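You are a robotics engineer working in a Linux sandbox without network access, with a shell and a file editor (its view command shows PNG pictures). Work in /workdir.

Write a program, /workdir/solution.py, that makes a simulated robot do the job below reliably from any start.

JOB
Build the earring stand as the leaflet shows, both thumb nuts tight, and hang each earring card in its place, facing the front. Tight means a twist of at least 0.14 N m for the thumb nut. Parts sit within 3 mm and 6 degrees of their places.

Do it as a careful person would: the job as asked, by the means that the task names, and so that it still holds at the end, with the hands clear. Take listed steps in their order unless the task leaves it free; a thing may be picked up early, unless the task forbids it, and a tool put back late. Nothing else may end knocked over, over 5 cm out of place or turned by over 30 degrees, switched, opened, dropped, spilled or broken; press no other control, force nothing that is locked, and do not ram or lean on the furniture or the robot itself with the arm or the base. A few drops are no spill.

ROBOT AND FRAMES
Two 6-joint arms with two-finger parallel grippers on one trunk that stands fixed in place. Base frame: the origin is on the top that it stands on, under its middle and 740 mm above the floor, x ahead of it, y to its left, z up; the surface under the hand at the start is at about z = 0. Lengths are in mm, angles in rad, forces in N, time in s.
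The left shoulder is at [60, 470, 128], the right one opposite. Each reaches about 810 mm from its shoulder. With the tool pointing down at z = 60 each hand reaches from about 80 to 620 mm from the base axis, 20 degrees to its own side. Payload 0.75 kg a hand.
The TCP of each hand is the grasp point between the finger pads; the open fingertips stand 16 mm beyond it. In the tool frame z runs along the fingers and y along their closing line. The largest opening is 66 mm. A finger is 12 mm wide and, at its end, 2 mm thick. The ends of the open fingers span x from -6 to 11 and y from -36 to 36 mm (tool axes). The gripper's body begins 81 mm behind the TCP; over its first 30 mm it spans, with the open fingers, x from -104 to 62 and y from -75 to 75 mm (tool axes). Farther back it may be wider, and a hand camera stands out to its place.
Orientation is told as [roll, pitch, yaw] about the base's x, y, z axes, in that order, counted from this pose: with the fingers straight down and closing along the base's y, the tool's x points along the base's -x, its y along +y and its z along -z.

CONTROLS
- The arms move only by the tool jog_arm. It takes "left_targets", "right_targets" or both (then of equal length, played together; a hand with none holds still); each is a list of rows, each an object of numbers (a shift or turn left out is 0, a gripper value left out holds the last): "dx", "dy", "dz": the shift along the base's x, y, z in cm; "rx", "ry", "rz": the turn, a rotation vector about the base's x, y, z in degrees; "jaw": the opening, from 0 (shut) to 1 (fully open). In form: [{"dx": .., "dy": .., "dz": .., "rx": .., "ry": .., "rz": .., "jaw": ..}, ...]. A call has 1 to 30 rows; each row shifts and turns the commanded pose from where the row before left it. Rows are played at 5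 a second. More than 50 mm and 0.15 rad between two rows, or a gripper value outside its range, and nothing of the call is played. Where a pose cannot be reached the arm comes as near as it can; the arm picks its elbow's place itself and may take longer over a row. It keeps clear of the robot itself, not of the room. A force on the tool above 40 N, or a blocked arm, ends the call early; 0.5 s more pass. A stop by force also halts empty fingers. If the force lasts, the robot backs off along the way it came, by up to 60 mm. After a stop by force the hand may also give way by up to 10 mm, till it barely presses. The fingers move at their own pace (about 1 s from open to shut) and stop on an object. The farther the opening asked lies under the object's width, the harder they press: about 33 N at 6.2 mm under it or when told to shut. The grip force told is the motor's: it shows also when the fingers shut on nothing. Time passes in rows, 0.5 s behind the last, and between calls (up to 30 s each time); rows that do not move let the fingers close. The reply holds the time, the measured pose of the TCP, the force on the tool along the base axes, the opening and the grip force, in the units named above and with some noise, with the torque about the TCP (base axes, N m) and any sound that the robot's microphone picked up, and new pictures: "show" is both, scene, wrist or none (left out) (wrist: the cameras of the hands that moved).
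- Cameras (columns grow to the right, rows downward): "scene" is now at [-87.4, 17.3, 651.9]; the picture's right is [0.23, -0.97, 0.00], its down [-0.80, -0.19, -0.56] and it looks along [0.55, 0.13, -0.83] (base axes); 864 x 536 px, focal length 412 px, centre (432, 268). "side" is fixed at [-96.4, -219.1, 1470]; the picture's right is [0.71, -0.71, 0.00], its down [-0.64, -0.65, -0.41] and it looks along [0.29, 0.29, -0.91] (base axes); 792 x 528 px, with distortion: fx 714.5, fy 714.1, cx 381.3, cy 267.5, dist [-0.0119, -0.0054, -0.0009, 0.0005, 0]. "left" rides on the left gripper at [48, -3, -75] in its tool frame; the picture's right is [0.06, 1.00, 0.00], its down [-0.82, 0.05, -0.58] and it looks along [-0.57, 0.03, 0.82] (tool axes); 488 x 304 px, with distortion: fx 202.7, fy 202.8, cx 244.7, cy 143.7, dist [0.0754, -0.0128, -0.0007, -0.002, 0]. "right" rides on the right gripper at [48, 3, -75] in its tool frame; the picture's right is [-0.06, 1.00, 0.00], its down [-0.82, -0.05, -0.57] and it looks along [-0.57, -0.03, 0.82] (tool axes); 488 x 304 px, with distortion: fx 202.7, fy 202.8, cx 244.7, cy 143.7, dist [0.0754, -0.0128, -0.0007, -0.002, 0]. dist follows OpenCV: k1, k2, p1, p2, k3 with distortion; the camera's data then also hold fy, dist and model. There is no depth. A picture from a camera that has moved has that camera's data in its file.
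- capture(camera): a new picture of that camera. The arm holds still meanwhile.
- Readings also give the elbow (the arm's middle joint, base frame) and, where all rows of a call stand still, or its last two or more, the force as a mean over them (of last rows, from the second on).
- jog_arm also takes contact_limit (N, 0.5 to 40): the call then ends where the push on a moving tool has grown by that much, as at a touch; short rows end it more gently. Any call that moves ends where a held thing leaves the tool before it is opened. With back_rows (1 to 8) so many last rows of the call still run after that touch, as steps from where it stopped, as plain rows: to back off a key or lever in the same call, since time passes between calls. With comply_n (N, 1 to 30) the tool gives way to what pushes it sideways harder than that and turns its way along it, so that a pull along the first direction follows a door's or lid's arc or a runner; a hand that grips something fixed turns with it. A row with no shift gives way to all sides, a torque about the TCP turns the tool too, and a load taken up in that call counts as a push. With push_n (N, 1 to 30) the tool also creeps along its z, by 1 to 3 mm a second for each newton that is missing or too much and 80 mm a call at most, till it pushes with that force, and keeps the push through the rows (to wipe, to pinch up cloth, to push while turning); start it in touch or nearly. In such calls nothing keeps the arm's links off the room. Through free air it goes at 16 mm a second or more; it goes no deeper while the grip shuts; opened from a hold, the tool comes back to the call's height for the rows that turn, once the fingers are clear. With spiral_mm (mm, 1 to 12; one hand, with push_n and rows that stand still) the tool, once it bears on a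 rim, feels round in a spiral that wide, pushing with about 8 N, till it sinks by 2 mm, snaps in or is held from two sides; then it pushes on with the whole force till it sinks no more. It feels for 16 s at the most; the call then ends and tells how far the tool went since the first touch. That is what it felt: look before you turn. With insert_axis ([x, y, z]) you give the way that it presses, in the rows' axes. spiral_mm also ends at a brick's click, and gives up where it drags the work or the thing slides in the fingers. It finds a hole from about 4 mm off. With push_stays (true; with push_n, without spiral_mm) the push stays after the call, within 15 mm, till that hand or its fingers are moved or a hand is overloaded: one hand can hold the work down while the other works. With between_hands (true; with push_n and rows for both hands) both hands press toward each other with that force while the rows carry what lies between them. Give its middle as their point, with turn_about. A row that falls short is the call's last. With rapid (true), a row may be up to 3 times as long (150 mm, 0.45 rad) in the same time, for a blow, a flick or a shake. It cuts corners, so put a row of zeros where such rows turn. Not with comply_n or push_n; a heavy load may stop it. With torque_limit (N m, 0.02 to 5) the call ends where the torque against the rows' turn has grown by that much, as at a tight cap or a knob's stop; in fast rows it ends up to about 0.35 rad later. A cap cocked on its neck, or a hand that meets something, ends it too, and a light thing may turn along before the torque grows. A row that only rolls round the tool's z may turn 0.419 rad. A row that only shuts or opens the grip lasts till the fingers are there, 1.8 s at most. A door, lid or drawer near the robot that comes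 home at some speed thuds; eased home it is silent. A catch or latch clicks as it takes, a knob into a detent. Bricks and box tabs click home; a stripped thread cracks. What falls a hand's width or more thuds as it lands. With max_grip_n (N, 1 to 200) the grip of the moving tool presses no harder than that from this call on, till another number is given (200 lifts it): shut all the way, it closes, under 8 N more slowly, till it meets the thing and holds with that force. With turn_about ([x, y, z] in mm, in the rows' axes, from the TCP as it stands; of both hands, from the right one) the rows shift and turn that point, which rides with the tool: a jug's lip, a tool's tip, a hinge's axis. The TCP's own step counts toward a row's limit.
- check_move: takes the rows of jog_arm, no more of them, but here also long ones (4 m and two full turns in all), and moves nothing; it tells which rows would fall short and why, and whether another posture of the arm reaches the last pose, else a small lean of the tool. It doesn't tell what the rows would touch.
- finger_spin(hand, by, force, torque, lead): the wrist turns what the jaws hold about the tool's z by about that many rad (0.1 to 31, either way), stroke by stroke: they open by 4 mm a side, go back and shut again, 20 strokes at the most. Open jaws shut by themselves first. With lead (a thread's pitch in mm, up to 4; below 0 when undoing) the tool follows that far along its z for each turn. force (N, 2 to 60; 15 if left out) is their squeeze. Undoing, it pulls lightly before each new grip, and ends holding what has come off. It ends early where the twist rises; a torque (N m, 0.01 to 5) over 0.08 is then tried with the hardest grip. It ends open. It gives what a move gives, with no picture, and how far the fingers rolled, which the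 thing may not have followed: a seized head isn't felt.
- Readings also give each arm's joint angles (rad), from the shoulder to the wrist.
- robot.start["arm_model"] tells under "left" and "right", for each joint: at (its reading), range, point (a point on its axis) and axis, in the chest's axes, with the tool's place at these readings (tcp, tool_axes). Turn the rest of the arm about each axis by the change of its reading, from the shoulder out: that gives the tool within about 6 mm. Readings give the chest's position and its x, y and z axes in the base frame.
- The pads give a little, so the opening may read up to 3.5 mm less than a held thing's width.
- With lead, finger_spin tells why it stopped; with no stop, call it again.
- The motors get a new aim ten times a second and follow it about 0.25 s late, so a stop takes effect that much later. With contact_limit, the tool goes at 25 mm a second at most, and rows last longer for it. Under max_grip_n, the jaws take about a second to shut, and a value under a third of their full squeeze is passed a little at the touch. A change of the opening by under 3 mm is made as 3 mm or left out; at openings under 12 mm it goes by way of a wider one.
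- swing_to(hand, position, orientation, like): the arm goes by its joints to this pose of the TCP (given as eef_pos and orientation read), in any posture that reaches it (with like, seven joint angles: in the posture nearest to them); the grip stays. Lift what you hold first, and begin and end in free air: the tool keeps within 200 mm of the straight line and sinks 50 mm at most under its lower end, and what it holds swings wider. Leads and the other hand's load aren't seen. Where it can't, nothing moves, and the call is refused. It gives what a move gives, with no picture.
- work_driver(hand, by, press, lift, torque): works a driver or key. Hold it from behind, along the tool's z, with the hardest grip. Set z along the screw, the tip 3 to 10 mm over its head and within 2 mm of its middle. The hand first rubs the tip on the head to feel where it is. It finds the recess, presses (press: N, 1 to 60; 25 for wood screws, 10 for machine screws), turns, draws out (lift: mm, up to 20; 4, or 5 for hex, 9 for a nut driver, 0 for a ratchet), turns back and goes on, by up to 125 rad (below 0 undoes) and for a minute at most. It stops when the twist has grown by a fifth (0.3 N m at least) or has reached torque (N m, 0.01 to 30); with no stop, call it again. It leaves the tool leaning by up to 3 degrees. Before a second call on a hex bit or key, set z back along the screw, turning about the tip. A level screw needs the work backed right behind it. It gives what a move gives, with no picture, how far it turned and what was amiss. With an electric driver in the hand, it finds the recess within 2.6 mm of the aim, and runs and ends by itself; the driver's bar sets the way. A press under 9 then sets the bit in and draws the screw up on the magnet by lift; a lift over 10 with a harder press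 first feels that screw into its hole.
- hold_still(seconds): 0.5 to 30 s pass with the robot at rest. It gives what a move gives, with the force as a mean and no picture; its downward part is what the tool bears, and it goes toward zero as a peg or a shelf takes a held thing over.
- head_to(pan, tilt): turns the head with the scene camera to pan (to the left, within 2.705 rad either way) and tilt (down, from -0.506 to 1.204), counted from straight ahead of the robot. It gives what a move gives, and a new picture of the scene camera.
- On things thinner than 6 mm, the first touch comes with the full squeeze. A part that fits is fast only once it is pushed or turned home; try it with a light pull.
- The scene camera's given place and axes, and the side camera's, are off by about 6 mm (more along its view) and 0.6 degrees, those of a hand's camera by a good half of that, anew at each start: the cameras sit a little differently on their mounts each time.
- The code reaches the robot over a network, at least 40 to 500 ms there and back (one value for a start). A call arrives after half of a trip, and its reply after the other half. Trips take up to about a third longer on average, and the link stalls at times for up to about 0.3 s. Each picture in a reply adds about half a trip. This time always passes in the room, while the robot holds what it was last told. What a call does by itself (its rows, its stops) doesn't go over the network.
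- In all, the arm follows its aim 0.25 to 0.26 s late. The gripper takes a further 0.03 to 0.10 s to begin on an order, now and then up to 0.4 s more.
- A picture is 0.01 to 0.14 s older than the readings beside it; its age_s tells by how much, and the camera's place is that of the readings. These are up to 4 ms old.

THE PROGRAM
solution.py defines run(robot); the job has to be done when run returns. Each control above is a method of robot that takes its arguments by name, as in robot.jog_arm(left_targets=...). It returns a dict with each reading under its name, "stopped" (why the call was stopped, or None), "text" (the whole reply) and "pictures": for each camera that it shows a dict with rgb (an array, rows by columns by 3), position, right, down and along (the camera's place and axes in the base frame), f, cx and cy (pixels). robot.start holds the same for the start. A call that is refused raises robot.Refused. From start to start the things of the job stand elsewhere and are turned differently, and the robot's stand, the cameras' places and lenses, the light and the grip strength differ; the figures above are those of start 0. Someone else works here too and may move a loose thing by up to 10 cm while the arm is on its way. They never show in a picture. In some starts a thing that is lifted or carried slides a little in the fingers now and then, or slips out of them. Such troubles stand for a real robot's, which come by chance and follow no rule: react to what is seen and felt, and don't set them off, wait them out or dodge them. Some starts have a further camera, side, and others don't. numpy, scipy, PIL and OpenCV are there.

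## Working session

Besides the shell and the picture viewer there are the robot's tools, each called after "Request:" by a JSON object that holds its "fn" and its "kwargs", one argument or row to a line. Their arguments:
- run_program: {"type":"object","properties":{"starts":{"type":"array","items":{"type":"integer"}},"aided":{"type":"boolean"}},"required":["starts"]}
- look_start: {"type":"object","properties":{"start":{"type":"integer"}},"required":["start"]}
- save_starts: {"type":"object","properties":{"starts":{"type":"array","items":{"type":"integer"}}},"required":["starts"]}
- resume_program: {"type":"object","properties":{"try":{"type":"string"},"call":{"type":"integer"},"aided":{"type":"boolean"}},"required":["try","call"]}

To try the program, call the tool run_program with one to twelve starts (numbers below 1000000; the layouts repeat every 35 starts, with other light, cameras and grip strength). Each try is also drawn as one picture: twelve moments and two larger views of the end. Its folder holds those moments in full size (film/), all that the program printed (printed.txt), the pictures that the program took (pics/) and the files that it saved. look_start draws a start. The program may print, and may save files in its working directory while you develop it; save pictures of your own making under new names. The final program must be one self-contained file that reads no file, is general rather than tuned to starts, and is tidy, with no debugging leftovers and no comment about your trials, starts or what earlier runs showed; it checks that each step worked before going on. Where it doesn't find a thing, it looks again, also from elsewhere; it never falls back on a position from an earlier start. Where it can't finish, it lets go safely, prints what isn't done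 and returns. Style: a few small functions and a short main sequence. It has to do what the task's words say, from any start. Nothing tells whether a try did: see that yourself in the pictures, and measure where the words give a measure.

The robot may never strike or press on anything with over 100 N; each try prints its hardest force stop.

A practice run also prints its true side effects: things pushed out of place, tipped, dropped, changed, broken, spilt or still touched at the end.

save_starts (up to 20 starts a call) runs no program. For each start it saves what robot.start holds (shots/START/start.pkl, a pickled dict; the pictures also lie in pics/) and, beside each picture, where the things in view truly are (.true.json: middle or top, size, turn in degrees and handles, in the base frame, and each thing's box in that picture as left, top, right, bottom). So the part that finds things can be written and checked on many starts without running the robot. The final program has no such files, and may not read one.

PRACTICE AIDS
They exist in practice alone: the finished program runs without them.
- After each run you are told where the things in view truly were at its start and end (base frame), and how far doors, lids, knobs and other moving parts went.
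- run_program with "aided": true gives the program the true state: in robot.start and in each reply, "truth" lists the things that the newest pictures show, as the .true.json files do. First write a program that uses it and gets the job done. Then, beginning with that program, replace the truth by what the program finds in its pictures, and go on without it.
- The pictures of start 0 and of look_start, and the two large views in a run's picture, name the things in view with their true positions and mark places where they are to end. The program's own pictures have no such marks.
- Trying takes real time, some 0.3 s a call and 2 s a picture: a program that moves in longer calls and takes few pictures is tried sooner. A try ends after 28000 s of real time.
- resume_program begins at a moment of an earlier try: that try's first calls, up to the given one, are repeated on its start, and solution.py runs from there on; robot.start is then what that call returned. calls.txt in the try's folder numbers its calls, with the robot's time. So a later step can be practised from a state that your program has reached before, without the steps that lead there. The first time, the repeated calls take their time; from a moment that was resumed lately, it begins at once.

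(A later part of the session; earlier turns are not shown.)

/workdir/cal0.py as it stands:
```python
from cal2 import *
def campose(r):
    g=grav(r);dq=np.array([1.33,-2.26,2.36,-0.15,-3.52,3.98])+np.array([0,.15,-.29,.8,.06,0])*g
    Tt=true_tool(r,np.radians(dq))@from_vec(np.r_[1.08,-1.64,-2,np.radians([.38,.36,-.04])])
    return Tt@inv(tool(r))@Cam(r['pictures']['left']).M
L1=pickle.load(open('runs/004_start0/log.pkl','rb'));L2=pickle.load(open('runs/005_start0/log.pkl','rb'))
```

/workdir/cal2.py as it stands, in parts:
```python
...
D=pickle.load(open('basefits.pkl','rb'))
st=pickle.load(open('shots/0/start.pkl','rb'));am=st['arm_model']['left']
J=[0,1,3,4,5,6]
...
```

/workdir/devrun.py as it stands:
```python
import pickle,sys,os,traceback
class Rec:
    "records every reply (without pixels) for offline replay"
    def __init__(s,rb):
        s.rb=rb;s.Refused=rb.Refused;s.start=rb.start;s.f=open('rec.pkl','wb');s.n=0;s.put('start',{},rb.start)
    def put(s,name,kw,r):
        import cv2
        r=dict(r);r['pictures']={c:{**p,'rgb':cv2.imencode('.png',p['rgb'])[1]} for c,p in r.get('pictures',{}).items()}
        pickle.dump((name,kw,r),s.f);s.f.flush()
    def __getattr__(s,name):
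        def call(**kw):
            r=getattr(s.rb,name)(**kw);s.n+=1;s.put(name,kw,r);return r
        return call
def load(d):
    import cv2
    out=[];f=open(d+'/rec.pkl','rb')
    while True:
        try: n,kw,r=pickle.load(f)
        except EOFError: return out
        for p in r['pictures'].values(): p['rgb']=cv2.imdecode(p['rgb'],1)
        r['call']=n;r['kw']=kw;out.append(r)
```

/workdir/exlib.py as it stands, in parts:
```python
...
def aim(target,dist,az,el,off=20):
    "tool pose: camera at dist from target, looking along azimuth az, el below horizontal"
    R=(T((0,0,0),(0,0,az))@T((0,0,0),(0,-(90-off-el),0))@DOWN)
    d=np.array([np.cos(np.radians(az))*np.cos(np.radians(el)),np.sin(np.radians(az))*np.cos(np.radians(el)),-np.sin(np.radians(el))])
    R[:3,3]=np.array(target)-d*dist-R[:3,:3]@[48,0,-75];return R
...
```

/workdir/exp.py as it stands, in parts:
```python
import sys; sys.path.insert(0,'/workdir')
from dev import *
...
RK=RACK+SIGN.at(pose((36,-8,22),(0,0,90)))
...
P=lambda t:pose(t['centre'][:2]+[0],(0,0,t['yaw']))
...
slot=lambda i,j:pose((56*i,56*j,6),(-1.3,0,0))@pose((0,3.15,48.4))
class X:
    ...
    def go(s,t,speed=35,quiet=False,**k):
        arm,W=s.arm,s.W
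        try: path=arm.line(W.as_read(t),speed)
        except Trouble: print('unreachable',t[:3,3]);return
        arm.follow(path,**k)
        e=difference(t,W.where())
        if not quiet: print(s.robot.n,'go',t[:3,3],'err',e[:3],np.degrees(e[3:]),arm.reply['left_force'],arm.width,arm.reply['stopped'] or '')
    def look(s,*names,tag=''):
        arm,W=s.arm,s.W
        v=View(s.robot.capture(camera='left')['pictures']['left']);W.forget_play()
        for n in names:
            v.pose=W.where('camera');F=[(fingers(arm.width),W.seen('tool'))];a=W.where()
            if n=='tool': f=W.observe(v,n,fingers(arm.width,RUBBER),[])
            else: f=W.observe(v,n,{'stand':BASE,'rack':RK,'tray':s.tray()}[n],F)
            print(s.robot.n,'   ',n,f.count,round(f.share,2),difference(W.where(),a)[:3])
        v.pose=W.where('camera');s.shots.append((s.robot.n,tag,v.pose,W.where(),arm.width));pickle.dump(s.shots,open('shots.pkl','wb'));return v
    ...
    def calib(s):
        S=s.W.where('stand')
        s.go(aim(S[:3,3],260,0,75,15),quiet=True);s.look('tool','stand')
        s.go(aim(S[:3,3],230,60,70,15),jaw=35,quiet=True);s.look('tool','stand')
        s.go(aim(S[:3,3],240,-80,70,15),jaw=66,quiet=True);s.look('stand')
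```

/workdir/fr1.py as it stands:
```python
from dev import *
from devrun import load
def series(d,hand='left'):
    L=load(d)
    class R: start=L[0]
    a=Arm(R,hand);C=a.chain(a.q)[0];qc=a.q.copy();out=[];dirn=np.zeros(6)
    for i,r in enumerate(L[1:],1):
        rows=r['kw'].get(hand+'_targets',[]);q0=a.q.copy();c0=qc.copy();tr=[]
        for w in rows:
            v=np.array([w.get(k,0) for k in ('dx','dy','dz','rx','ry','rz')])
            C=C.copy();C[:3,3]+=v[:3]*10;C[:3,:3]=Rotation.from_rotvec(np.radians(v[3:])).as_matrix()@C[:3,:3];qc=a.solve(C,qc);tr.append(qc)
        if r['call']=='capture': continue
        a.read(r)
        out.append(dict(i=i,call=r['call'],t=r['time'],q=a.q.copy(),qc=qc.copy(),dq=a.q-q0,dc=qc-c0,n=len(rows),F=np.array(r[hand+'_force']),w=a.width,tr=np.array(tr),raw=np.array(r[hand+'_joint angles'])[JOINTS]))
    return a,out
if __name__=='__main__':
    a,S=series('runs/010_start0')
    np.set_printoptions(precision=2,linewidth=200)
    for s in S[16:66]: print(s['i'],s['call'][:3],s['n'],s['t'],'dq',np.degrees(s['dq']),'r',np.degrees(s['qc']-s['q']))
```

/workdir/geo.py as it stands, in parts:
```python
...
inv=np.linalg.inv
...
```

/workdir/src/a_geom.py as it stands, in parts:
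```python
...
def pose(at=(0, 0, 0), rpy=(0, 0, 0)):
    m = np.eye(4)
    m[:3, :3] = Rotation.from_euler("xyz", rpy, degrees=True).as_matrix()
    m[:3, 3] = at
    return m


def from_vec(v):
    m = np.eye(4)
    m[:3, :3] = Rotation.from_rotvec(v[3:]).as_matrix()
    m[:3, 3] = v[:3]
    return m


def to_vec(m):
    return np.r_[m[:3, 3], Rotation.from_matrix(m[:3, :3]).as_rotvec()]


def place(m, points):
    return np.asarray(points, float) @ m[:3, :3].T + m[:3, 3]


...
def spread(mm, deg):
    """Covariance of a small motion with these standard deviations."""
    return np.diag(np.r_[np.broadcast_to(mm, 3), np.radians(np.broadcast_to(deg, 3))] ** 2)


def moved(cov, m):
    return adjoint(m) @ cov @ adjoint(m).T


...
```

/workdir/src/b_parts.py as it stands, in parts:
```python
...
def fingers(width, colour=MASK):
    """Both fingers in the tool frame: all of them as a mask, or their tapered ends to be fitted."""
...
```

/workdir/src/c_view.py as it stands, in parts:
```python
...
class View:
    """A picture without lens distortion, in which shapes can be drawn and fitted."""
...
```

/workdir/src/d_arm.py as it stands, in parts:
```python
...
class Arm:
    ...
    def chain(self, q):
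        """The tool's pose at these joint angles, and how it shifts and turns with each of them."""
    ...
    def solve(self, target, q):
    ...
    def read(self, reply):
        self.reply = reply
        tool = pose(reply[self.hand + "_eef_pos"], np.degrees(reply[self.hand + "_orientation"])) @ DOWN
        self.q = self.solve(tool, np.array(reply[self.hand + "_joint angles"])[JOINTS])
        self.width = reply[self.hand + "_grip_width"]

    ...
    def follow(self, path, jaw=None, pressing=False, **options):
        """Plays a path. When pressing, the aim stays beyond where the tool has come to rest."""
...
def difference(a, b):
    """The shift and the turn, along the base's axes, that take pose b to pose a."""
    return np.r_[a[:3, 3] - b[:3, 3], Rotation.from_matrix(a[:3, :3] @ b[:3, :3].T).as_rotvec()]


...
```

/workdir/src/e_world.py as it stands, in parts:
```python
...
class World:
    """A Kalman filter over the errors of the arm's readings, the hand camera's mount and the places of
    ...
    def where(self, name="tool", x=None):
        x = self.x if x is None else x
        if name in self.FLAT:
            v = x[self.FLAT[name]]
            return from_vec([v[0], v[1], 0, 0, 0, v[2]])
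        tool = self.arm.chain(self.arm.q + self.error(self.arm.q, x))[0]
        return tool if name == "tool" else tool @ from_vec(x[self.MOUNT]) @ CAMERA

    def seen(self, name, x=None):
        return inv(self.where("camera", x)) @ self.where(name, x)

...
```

```bash
cd /workdir; cat > /tmp/g.py <<'E'
import sys; sys.path.insert(0,'/workdir')
from fr1 import *
a,S=series('runs/011_start0')
np.set_printoptions(precision=2,linewidth=220)
st=S[2:47];c0=S[0]['qc']
print('cmd',' '.join('%.1f'%np.degrees(l['qc']-c0)[0] for l in st))
for j in range(6): print(j,' '.join('%.2f'%np.degrees(l['q']-c0)[j] for l in st))
def rep(tag,s):
    r=np.degrees([l['qc']-l['q'] for l in s]);e=np.array([difference(a.chain(l['qc'])[0],a.chain(l['q'])[0])[:3] for l in s]);print(tag,'mean',r.mean(0),'sd',r.std(0),'mm',e.mean(0),e.std(0))
rep('app+',S[47:59:2]);rep('rest+',S[48:59:2]);rep('app-',S[59:71:2]);rep('rest-',S[60:71:2]);rep('d10',S[71:77]);rep('d18',S[77:83])
for l in S[71:83]: print(np.degrees(l['qc']-l['q']),l['t'])
E
python /tmp/g.py
```

```text
cmd -1.9 -1.8 -1.7 -1.6 -1.5 -1.4 -1.3 -1.2 -1.1 -1.0 -0.9 -0.8 -0.7 -0.6 -0.5 -0.4 -0.3 -0.2 -0.1 -0.0 -0.1 -0.2 -0.3 -0.4 -0.5 -0.6 -0.7 -0.8 -0.9 -1.0 -1.1 -1.2 -1.3 -1.4 -1.5 -1.6 -1.7 -1.8 -1.9 -2.0 -2.1 -2.2 -2.3 -2.4 -2.5
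0 -1.66 -1.67 -1.67 -1.60 -1.60 -1.52 -1.27 -1.26 -1.26 -1.23 -0.90 -0.92 -0.72 -0.60 -0.40 -0.35 -0.36 -0.27 -0.28 -0.23 -0.19 -0.16 -0.15 -0.16 -0.15 -0.12 -0.27 -0.32 -0.35 -0.54 -0.69 -0.66 -0.83 -0.96 -1.19 -1.34 -1.33 -1.42 -1.57 -1.78 -1.88 -1.90 -2.10 -2.04 -2.04
1 -1.05 -1.07 -1.07 -1.06 -1.03 -1.12 -1.11 -1.09 -1.08 -1.08 -1.08 -1.15 -1.13 -0.99 -0.88 -0.90 -0.39 -0.37 -0.37 -0.37 -0.36 -0.35 -0.33 -0.31 -0.40 -0.34 -0.29 -0.34 -0.33 -0.37 -0.33 -0.34 -0.36 -0.39 -0.36 -0.59 -0.85 -0.85 -0.95 -1.11 -1.04 -1.08 -1.15 -1.50 -1.51
2 -1.29 -1.30 -1.31 -1.34 -1.39 -1.18 -0.96 -0.95 -0.92 -0.68 -0.56 -0.48 -0.32 -0.33 -0.19 -0.13 -0.20 -0.06 -0.02 0.02 0.05 0.03 0.02 0.02 0.11 0.04 -0.04 -0.02 -0.05 -0.19 -0.31 -0.31 -0.52 -0.56 -0.71 -0.93 -0.92 -0.96 -0.98 -0.89 -1.26 -1.42 -1.61 -1.54 -1.57
3 -2.07 -2.08 -2.08 -1.88 -1.88 -1.85 -1.89 -1.52 -1.52 -1.52 -1.44 -1.35 -1.32 -1.32 -1.23 -1.23 -0.58 -0.56 -0.38 -0.38 -0.38 -0.42 -0.41 -0.49 -0.70 -0.77 -0.68 -1.22 -1.22 -1.17 -1.17 -1.46 -1.46 -1.46 -1.46 -1.56 -1.86 -1.86 -1.94 -2.03 -2.06 -2.06 -2.06 -2.73 -2.73
4 1.69 1.56 1.58 1.54 1.57 1.09 0.91 1.06 0.94 0.71 0.68 0.81 0.44 0.31 0.30 0.25 0.41 -0.05 0.07 0.03 -0.01 0.12 0.27 0.34 0.22 0.49 0.75 0.69 0.71 1.01 1.08 1.14 1.37 1.45 1.55 1.52 1.33 1.37 1.56 1.55 1.81 2.01 2.27 2.16 2.19
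5 -1.32 -1.33 -1.45 -1.30 -1.30 -1.33 -1.07 -1.02 -1.01 -1.09 -0.89 -0.88 -0.68 -0.56 -0.42 -0.38 -0.40 -0.31 -0.24 -0.30 -0.26 -0.23 -0.16 -0.16 -0.16 -0.11 -0.17 -0.22 -0.25 -0.34 -0.50 -0.41 -0.58 -0.71 -0.95 -1.48 -1.41 -1.39 -1.52 -1.67 -1.76 -1.79 -1.89 -1.83 -1.83
app+ mean [ 0.08  0.35 -0.28  0.41  0.32 -0.04] sd [0.03 0.15 0.25 0.13 0.21 0.08] mm [-1.23 -1.51 -1.01] [0.57 0.45 0.55]
rest+ mean [ 0.03  0.32 -0.32  0.45  0.33 -0.09] sd [0.05 0.13 0.21 0.12 0.16 0.07] mm [-1.01 -1.53 -0.61] [0.51 0.45 0.47]
app- mean [-0.37 -0.91 -0.97  0.15  0.3  -0.53] sd [0.08 0.16 0.14 0.11 0.12 0.08] mm [ 3.73 -1.02 11.36] [0.27 0.53 0.81]
rest- mean [-0.35 -0.88 -0.92  0.16  0.29 -0.53] sd [0.08 0.17 0.14 0.09 0.14 0.13] mm [ 3.48 -0.97 10.87] [0.22 0.52 0.75]
d10 mean [-0.22 -0.19 -0.62  0.28  0.17 -0.43] sd [0.1  0.17 0.09 0.08 0.08 0.21] mm [ 1.91 -1.31  4.47] [0.14 0.98 0.95]
d18 mean [-0.21 -0.24 -0.85  0.31  0.32 -0.44] sd [0.06 0.14 0.16 0.05 0.14 0.09] mm [ 2.08 -1.72  6.07] [0.32 0.83 0.89]
[-0.04 -0.05 -0.77  0.32  0.06 -0.21] 89.8
[-0.31 -0.49 -0.53  0.19  0.29 -0.63] 92.8
[-0.14 -0.06 -0.62  0.18  0.1  -0.19] 95.8
[-0.21 -0.05 -0.7   0.32  0.22 -0.28] 98.9
[-0.31 -0.14 -0.51  0.42  0.12 -0.68] 101.9
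[-0.29 -0.34 -0.57  0.28  0.21 -0.58] 104.9
[-0.25 -0.28 -0.63  0.24  0.46 -0.46] 109.5
[-0.19 -0.2  -1.04  0.39  0.45 -0.4 ] 114.1
[-0.14 -0.01 -1.02  0.29  0.41 -0.34] 118.8
[-0.31 -0.2  -0.71  0.33  0.22 -0.6 ] 123.4
[-0.12 -0.27 -0.95  0.33  0.31 -0.33] 128.0
[-0.24 -0.48 -0.74  0.3   0.07 -0.48] 132.6
```

```bash
cd /workdir
cat > solution.py <<'E'
import sys; sys.path.insert(0,'/workdir')
from exp import *
def run(robot):
    x=X(robot);W=x.W;arm=x.arm;go=x.go;look=x.look
    W.put('stand',P(x.T0[0]),.5,.3);x.calib()
    go(aim((346,212,19),190,0,78,25))
    q0=arm.q.copy();log=[]
    for rep in range(2):
      for j in range(6):
        for s in (1,-1):
            d=np.eye(6)[j]*s*np.radians(3 if j<3 else 5)
            arm.follow([q0+d*k for k in (.5,1,1,.6,.3,.1,0)],pressing=True)
            v=View(x.robot.capture(camera='left')['pictures']['left']);v.pose=W.where('camera')
            f=Fit(v,BASE,W.seen('stand'),spread(3,1.5),[(fingers(arm.width),W.seen('tool'))])
            cam=W.where('stand')@inv(f.pose);e=difference(cam@inv(W.where('camera'))@W.where(),W.where())
            log.append((j,s,arm.q,e,f.share,np.linalg.solve(arm.chain(arm.q)[1],e)))
    pickle.dump(log,open('log.pkl','wb'))
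E
cat > /tmp/g.py <<'E'
import sys; sys.path.insert(0,'/workdir')
from dev import *
for j,s,q,e,sh,dq in pickle.load(open(sys.argv[1]+'/log.pkl','rb')): print(j,s,e[:3],np.degrees(e[3:]),round(sh,2),np.degrees(dq))
E
```

```text
(no output)
```

Request:
{"fn": "run_program", "kwargs": {
  "starts": [0],
  "aided": true
}}

```text
start 0: the program ran to its end; ended at 76 s after 55 calls; force stops 0; side effects: none; picture: runs/012_start0/film.png
truly, at the start (base frame, mm): earring stand base middle [346.0, 212.0, 18.0], turned -90.0 degrees; stepped side middle [361.0, 518.0, 84.0], turned -87.0 degrees; stepped side middle [363.0, 478.0, 84.0], turned -87.0 degrees; card rail middle [360.0, 364.0, 32.0], turned 3.0 degrees; card rail middle [359.0, 390.0, 32.0], turned 3.0 degrees; card rail middle [358.0, 416.0, 32.0], turned 3.0 degrees; stall sign middle [357.0, 441.0, 45.0], turned 3.0 degrees; earring card middle [436.0, 3.0, 31.0], turned -93.0 degrees; earring card middle [383.0, 62.0, 31.0], turned -93.0 degrees; earring card middle [489.0, -56.0, 31.0], turned -93.0 degrees; earring card middle [378.0, -50.0, 31.0], turned -93.0 degrees; earring card middle [439.0, 59.0, 31.0], turned -93.0 degrees; earring card middle [492.0, 0.0, 31.0], turned -93.0 degrees; earring card middle [433.0, -53.0, 31.0], turned -93.0 degrees; earring card middle [380.0, 6.0, 31.0], turned -93.0 degrees; earring card middle [495.0, 56.0, 31.0], turned -93.0 degrees
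truly, at the end (base frame, mm): earring stand base middle [346.0, 212.0, 18.0], turned -90.0 degrees; stepped side middle [361.0, 518.0, 84.0], turned -87.0 degrees; stepped side middle [363.0, 478.0, 84.0], turned -87.0 degrees; card rail middle [360.0, 364.0, 32.0], turned 3.0 degrees; card rail middle [359.0, 390.0, 32.0], turned 3.0 degrees; card rail middle [358.0, 416.0, 32.0], turned 3.0 degrees; stall sign middle [357.0, 441.0, 45.0], turned 3.0 degrees; earring card middle [436.0, 3.0, 31.0], turned -93.0 degrees; earring card middle [383.0, 62.0, 31.0], turned -93.0 degrees; earring card middle [489.0, -56.0, 31.0], turned -93.0 degrees; earring card middle [378.0, -50.0, 31.0], turned -93.0 degrees; earring card middle [439.0, 59.0, 31.0], turned -93.0 degrees; earring card middle [492.0, 0.0, 31.0], turned -93.0 degrees; earring card middle [433.0, -53.0, 31.0], turned -93.0 degrees; earring card middle [380.0, 6.0, 31.0], turned -93.0 degrees; earring card middle [495.0, 56.0, 31.0], turned -93.0 degrees
2     tool 110 0.88 [ 0. -0.  0.]
2     stand 84 0.88 [ -2.73 -11.48   2.94]
4     tool 98 0.92 [ 0.01  0.03 -0.16]
4     stand 93 0.93 [ 0.24  0.09 -0.68]
6     stand 84 0.93 [-0.35  1.2   0.8 ]
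7 go [336.4  212.   120.97] err [ 1.97 -0.09 -0.51] [-1.66  0.18  0.3 ] [-2.5, 1.8, -1.1] 65.9
```

```bash
cd /workdir; python /tmp/g.py runs/012_start0
```

```text
0 1 [ 0.13  0.4  -1.92] [-0.55 -0.12  0.04] 0.9 [-0.22 -0.2   0.63  0.3  -0.83 -0.39]
0 -1 [ 0.1   0.27 -1.97] [-0.64 -0.17  0.02] 0.89 [-0.22 -0.24  0.7   0.34 -0.94 -0.43]
1 1 [-0.46  0.41 -1.67] [-0.59 -0.34  0.16] 0.88 [-0.14 -0.44  0.89  0.26 -1.08 -0.19]
1 -1 [ 0.19 -0.09 -2.04] [-0.56 -0.13  0.18] 0.9 [-0.19 -0.15  0.58  0.35 -0.87 -0.23]
2 1 [ 0.11  0.08 -1.94] [-0.57 -0.07  0.21] 0.91 [-0.22 -0.16  0.59  0.39 -0.82 -0.24]
2 -1 [-0.09  0.48 -2.14] [-0.63 -0.11  0.17] 0.9 [-0.25 -0.26  0.77  0.39 -0.95 -0.32]
3 1 [ 0.35  0.54 -2.1 ] [-0.68 -0.12  0.18] 0.9 [-0.32 -0.23  0.72  0.41 -0.96 -0.39]
3 -1 [-0.23  0.27 -2.21] [-0.67 -0.13  0.2 ] 0.88 [-0.23 -0.28  0.8   0.42 -1.01 -0.29]
4 1 [-0.03  0.25 -2.08] [-0.7  -0.03  0.13] 0.9 [-0.28 -0.21  0.69  0.48 -0.9  -0.42]
4 -1 [ 0.08  0.55 -1.93] [-0.64 -0.06  0.14] 0.89 [-0.29 -0.23  0.7   0.42 -0.87 -0.4 ]
5 1 [ 0.17  0.61 -1.9 ] [-0.72  0.    0.09] 0.89 [-0.34 -0.22  0.68  0.48 -0.85 -0.53]
5 -1 [-0.05  0.22 -1.88] [-0.56 -0.08  0.19] 0.89 [-0.22 -0.19  0.63  0.37 -0.82 -0.25]
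0 1 [ 0.11  0.44 -2.02] [-0.56 -0.11  0.25] 0.9 [-0.25 -0.22  0.68  0.36 -0.88 -0.23]
0 -1 [-0.05 -0.   -2.06] [-0.55 -0.02  0.16] 0.9 [-0.2  -0.13  0.57  0.4  -0.78 -0.27]
1 1 [-0.19 -0.05 -1.9 ] [-0.55 -0.14  0.14] 0.89 [-0.15 -0.21  0.64  0.33 -0.86 -0.22]
1 -1 [ 0.08  0.66 -2.17] [-0.77 -0.07  0.19] 0.89 [-0.35 -0.3   0.82  0.5  -1.02 -0.45]
2 1 [ 0.03  0.39 -2.01] [-0.68 -0.08  0.2 ] 0.9 [-0.28 -0.25  0.73  0.45 -0.93 -0.34]
2 -1 [ 0.27  0.38 -1.96] [-0.7   0.01  0.25] 0.89 [-0.35 -0.18  0.64  0.52 -0.85 -0.36]
3 1 [ 0.08  0.2  -1.95] [-0.62 -0.1   0.16] 0.9 [-0.24 -0.21  0.65  0.39 -0.88 -0.32]
3 -1 [ 0.2   0.43 -2.02] [-0.65 -0.03  0.15] 0.91 [-0.3  -0.19  0.65  0.44 -0.85 -0.4 ]
4 1 [ 0.04  0.11 -2.17] [-0.6  -0.08  0.14] 0.89 [-0.22 -0.17  0.64  0.39 -0.88 -0.32]
4 -1 [-0.22 -0.03 -2.15] [-0.66 -0.13  0.16] 0.9 [-0.19 -0.24  0.73  0.42 -0.98 -0.29]
5 1 [ 0.14 -0.02 -1.98] [-0.62 -0.05  0.2 ] 0.9 [-0.24 -0.15  0.58  0.44 -0.83 -0.28]
5 -1 [ 0.12 -0.05 -2.  ] [-0.64 -0.1   0.21] 0.9 [-0.23 -0.18  0.62  0.42 -0.89 -0.26]
```

```bash
cd /workdir; cat > gather.py <<'E'
from exp import *
from devrun import load
import cal0
OBS=[]
def run(d,fix,lo=0,hi=999):
    L=load(d)
    class R: start=L[0]
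    a=Arm(R,'left');sh=dict((s[0],s) for s in pickle.load(open(d+'/shots.pkl','rb'))) if os.path.exists(d+'/shots.pkl') else {}
    W=World(a);W.x[:6]=np.radians([.9,-1.5,1.4,.3,-3.4,3.9]);W.x[14:17]=(.88,-1.3,-.9)
    for i,r in enumerate(L):
        if r['call']!='capture': a.read(r);continue
        if 'left' not in r['pictures'] or not lo<=i<=hi: continue
        v=View(r['pictures']['left']);v.pose=W.where('camera');F=[(fingers(a.width),W.seen('tool'))]
        for name,(shape,M) in fix.items():
            if callable(shape): shape=shape(i)
            g=inv(v.pose)@M;cov=moved(spread(4,1.2),inv(M)@W.where())+spread(1,.2)
            f=Fit(v,shape,g,cov,F)
            if f.count>60 and f.share>(.75 if name=='stand' else .55):
                f=Fit(v,shape,f.pose,spread(5,3),F,False)
                OBS.append((d,i,name,a.q.copy(),f.pose,f.information,M,f.share,f.count))
    return a
S=pose((346,212,0),(0,0,-90))
def tr(gone):
    sh=TRAY
    for j,r in enumerate((('black','cream','teal'),('cream','pink','black'),('black','teal','pink'))):
        for i,c in enumerate(r):
            if (i-1,j-1) not in gone: sh=sh+CARDS[c].at(slot(i-1,j-1))
    return sh
run('runs/006_start0',{'stand':(BASE,S),'rack':(RK,pose((363,478,0),(0,0,-87)))},0,15)
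run('runs/008_start0',{'stand':(BASE,S),'tray':(tr([]),pose((433,3,0),(0,0,-93)))},0,45)
run('runs/012_start0',{'stand':(BASE,S)},0,14)
run('runs/010_start0',{'tray':(tr([]),pose((433,3,0),(0,0,-93)))},0,12)
order=[((-1,1),26),((-1,-1),48),((-1,0),66),((0,1),84),((1,-1),124),((0,0),142)]
a=run('runs/010_start0',{'tray2':(lambda i:tr([k for k,n in order if i>n]),pose((267,17,0),(0,0,-90)))},17,999)
W=World(a);W.x[:6]=np.radians([.9,-1.5,1.4,.3,-3.4,3.9]);W.x[14:17]=(.88,-1.3,-.9)
for d in ('004','005'):
    for i,r in enumerate(pickle.load(open('runs/%s_start0/log.pkl'%d,'rb'))):
        if 'left' not in r['pictures'] or 'left_eef_pos' not in r: continue
        try: a.read(r)
        except Trouble: continue
        v=View(r['pictures']['left']);v.pose=W.where('camera');F=[(fingers(a.width),W.seen('tool'))]
        f=Fit(v,BASE,inv(v.pose)@S,moved(spread(4,1.2),inv(S)@W.where())+spread(1,.2),F)
        if f.count>60 and f.share>.75:
            f=Fit(v,BASE,f.pose,spread(5,3),F,False);OBS.append((d,i,'stand',a.q.copy(),f.pose,f.information,S,f.share,f.count))
pickle.dump(OBS,open('obs0.pkl','wb'));print(len(OBS),[sum(o[2]==n for o in OBS) for n in ('stand','rack','tray','tray2')])
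E
sed -i '/^import cal0/d' gather.py; python gather.py
cat > batch.py <<'E'
from dev import *
from scipy.optimize import least_squares
OBS=pickle.load(open('obs0.pkl','rb'))
class R: start=pickle.load(open('shots/0/start.pkl','rb'))
a=Arm(R,'left')
def torques(q):
    m,J=a.chain(q);ax=J[3:].T
    # joint points
    r,t,P=np.eye(3),np.zeros(3),[]
    for A,p,turn in zip(a.axes,a.points,Rotation.from_rotvec(a.axes*(q-a.zero)[:,None]).as_matrix()):
        P.append(r@p+t);r,t=r@turn,t+r@(p-turn@p)
    P=np.array(P);masses=[(1,.79,P[1]+.7*(P[2]-P[1])),(2,.32,P[2]+.5*(P[3]-P[2])),(3,.41,P[3]+.5*(P[4]-P[3])),(4,.11,P[4]+.4*(P[5]-P[4])),(5,.6,place(m,(-24,0,-100)))]
    return np.array([sum(ax[j]@np.cross((c-P[j])/1000,(0,0,-9.8*w)) for k,w,c in masses if k>=j) for j in range(6)])
TQ=[torques(o[3]) for o in OBS]
names=['stand','rack','tray','tray2']
def fit(use,t0=.05,verbose=False):
    sig=np.r_[np.radians([3]*6),np.radians([.01,1,1,3,3,3])*use['k'],np.radians([.01,.01,.01,1,1,1])*use['b'],[3]*3,np.radians([1]*3),[.5,.5,.01]+[3,3,.03]*3,np.radians([1]*6)*use['s'],[2]*3*1,[.02]*6]+1e-9
    sig[42:45]*=use['l'];sig[45:]*=use['g'];sig+=1e-9
    def res(z,full=False):
        x=z*sig;out=[]
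        for o,tq in zip(OBS,TQ):
            q=o[3];e=x[:6]+x[6:12]*tq+x[12:18]*np.tanh(tq/t0)+x[36:42]*np.sin(q*2)+x[45:51]*(q-a.zero)
            k=24+3*names.index(o[2]);M=o[6]@from_vec([x[k],x[k+1],0,0,0,x[k+2]])
            tool=a.chain(q+e)[0];cam=pose(x[42:45]*(0,0,1))@tool@from_vec(x[18:24])@CAMERA
            d=to_vec(inv(inv(cam)@M)@o[4])
            C=inv(o[5]+inv(spread(20,10)))+spread(.3,.15)
            if full:
                dd=difference(M@inv(o[4])@inv(cam)@tool,tool);out.append(np.r_[dd[:3],np.degrees(dd[3:])])
            else: out.append(np.linalg.solve(np.linalg.cholesky(C),d))
        return np.array(out) if full else np.r_[np.concatenate(out),z]
    s=least_squares(res,np.zeros(len(sig)),loss='soft_l1',f_scale=1.5,max_nfev=15);x=s.x*sig;D=res(s.x,True)
    print(use,t0,'cost %.0f'%s.cost,'mad',1.48*np.median(abs(D),0))
    print('  off',np.degrees(x[:6]),'k',np.degrees(x[6:12]),'b',np.degrees(x[12:18]),'\n  mount',x[18:21],np.degrees(x[21:24]),'s',np.degrees(x[36:42]),'z',x[44].round(1),'g',x[45:]*100)
    if verbose:
        for o,d,tq in zip(OBS,D,TQ): print(o[0][-10:-7],o[1],o[2],d,tq[1:])
if __name__=='__main__':
    fit(dict(k=0,b=0,s=0,l=0,g=0));fit(dict(k=1,b=0,s=0,l=0,g=0));fit(dict(k=1,b=1,s=0,l=0,g=0));fit(dict(k=1,b=1,s=0,l=1,g=0));fit(dict(k=1,b=1,s=1,l=1,g=1))
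E
time python batch.py
```

```text
107 [47, 5, 20, 35]
{'k': 0, 'b': 0, 's': 0, 'l': 0, 'g': 0} 0.05 cost 1694 mad [2.65 1.65 4.28 0.46 0.73 0.2 ]
  off [ 1.49 -0.05  0.27 -0.17 -3.12  3.08] k [ 0.  0.  0. -0.  0.  0.] b [ 0.  0.  0. -0. -0.  0.] 
  mount [ 2.12 -0.76 -1.58] [ 0.31 -0.1  -0.33] s [-0.  0.  0. -0. -0. -0.] z 0.0 g [-0. -0. -0.  0.  0. -0.]
{'k': 1, 'b': 0, 's': 0, 'l': 0, 'g': 0} 0.05 cost 1123 mad [1.64 1.17 2.56 0.42 0.66 0.19]
  off [ 1.49 -2.07  0.44 -0.25 -3.5   2.82] k [0.   0.23 0.09 0.85 0.08 0.47] b [-0. -0.  0. -0.  0. -0.] 
  mount [ 0.57 -1.65  0.11] [ 0.14  0.26 -0.3 ] s [-0. -0.  0. -0.  0. -0.] z 0.0 g [ 0.  0. -0. -0. -0.  0.]
{'k': 1, 'b': 1, 's': 0, 'l': 0, 'g': 0} 0.05 cost 1192 mad [1.77 1.37 2.8  0.44 0.71 0.2 ]
  off [ 1.53 -2.38  0.42 -0.28 -3.59  2.84] k [-0.    0.24  0.19  1.12 -0.14  0.15] b [-0.   -0.    0.    0.02  0.04  0.19] 
  mount [ 0.49 -1.59  0.54] [ 0.14  0.18 -0.3 ] s [-0.  0.  0. -0.  0. -0.] z -0.0 g [-0. -0.  0. -0. -0. -0.]
{'k': 1, 'b': 1, 's': 0, 'l': 1, 'g': 0} 0.05 cost 1106 mad [1.71 1.29 2.26 0.44 0.74 0.22]
  off [ 1.47 -2.28  0.7  -0.23 -3.45  2.8 ] k [ 0.    0.25 -0.01  0.25  0.18 -0.04] b [ 0.   -0.    0.    0.06 -0.05  0.19] 
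  mount [ 0.3  -1.84 -1.17] [ 0.09  0.43 -0.3 ] s [0. 0. 0. 0. 0. 0.] z -1.9 g [ 0. -0. -0.  0.  0. -0.]
{'k': 1, 'b': 1, 's': 1, 'l': 1, 'g': 1} 0.05 cost 1055 mad [1.9  1.18 2.21 0.41 0.72 0.21]
  off [ 1.03 -1.92 -0.37 -0.16 -3.16  2.78] k [-0.    0.11  0.31  1.44  0.46 -0.  ] b [ 0.   -0.   -0.    0.06  0.    0.27] 
  mount [ 0.18 -1.57  1.33] [ 0.21  0.12 -0.29] s [ 0.23  0.71 -0.24  0.28 -0.3   0.01] z -0.3 g [ 0.89  0.23  0.25 -0.08 -0.3   0.13]
real	1m45.058s
user	1m49.953s
sys	0m0.078s
```

```bash
cd /workdir && ls -la . src && wc -l src/*.py *.py
```

```text
.:
total 11616
drwxr-xr-x  9 agent agent     4096 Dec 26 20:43 .
drwxr-xr-x 22 root  root      4096 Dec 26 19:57 ..
drwxr-xr-x  2 agent agent     4096 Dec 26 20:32 __pycache__
-rw-r--r--  1 agent agent 11709090 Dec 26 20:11 basefits.pkl
-rw-r--r--  1 agent agent     2445 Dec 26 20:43 batch.py
-rw-r--r--  1 agent agent      386 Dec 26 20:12 cal0.py
-rw-r--r--  1 agent agent     1174 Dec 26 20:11 cal1.py
-rw-r--r--  1 agent agent     1984 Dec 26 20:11 cal2.py
-rw-r--r--  1 agent agent     2296 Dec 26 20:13 cal3.py
-rw-r--r--  1 agent agent     2800 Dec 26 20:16 cal4.py
-rw-r--r--  1 agent agent     1164 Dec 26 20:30 cal5.py
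-rw-r--r--  1 agent agent     1796 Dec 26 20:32 cal6.py
-rw-r--r--  1 agent agent     3155 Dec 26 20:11 dev.py
-rw-r--r--  1 agent agent      872 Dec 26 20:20 devrun.py
-rw-r--r--  1 agent agent     1569 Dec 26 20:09 exlib.py
-rw-r--r--  1 agent agent     2352 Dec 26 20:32 exp.py
-rw-r--r--  1 agent agent     1060 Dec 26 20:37 fr1.py
-rw-r--r--  1 agent agent     2581 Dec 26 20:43 gather.py
-rw-r--r--  1 agent agent     2759 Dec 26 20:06 geo.py
-rw-r--r--  1 agent agent      786 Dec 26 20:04 mont.py
-rw-r--r--  1 agent agent    65003 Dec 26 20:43 obs0.pkl
drwxr-xr-x  2 agent agent     4096 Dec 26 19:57 pics
-rw-r--r--  1 agent agent     3154 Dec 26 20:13 rackfit.pkl
drwxr-xr-x 12 agent agent     4096 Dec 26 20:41 runs
drwxr-xr-x 37 agent agent     4096 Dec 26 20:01 shots
-rw-r--r--  1 agent agent      869 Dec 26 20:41 solution.py
drwxr-xr-x  2 agent agent     4096 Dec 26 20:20 src
drwxr-xr-x  3 agent agent     4096 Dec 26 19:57 start0
drwxr-xr-x  2 agent agent     4096 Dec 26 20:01 v
-rw-r--r--  1 agent agent      364 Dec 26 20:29 zoom.py

src:
total 40
drwxr-xr-x 2 agent agent  4096 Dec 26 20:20 .
drwxr-xr-x 9 agent agent  4096 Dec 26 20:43 ..
-rw-r--r-- 1 agent agent  3258 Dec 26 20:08 a_geom.py
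-rw-r--r-- 1 agent agent  3547 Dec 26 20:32 b_parts.py
-rw-r--r-- 1 agent agent 10371 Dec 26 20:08 c_view.py
-rw-r--r-- 1 agent agent  4974 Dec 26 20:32 d_arm.py
-rw-r--r-- 1 agent agent  3072 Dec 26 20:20 e_world.py
  106 src/a_geom.py
   81 src/b_parts.py
  186 src/c_view.py
  104 src/d_arm.py
   66 src/e_world.py
   37 batch.py
    6 cal0.py
   18 cal1.py
   37 cal2.py
   37 cal3.py
   42 cal4.py
   23 cal5.py
   33 cal6.py
   50 dev.py
   21 devrun.py
   28 exlib.py
   42 exp.py
   19 fr1.py
   44 gather.py
   46 geo.py
   16 mont.py
   17 solution.py
    8 zoom.py
 1067 total
```

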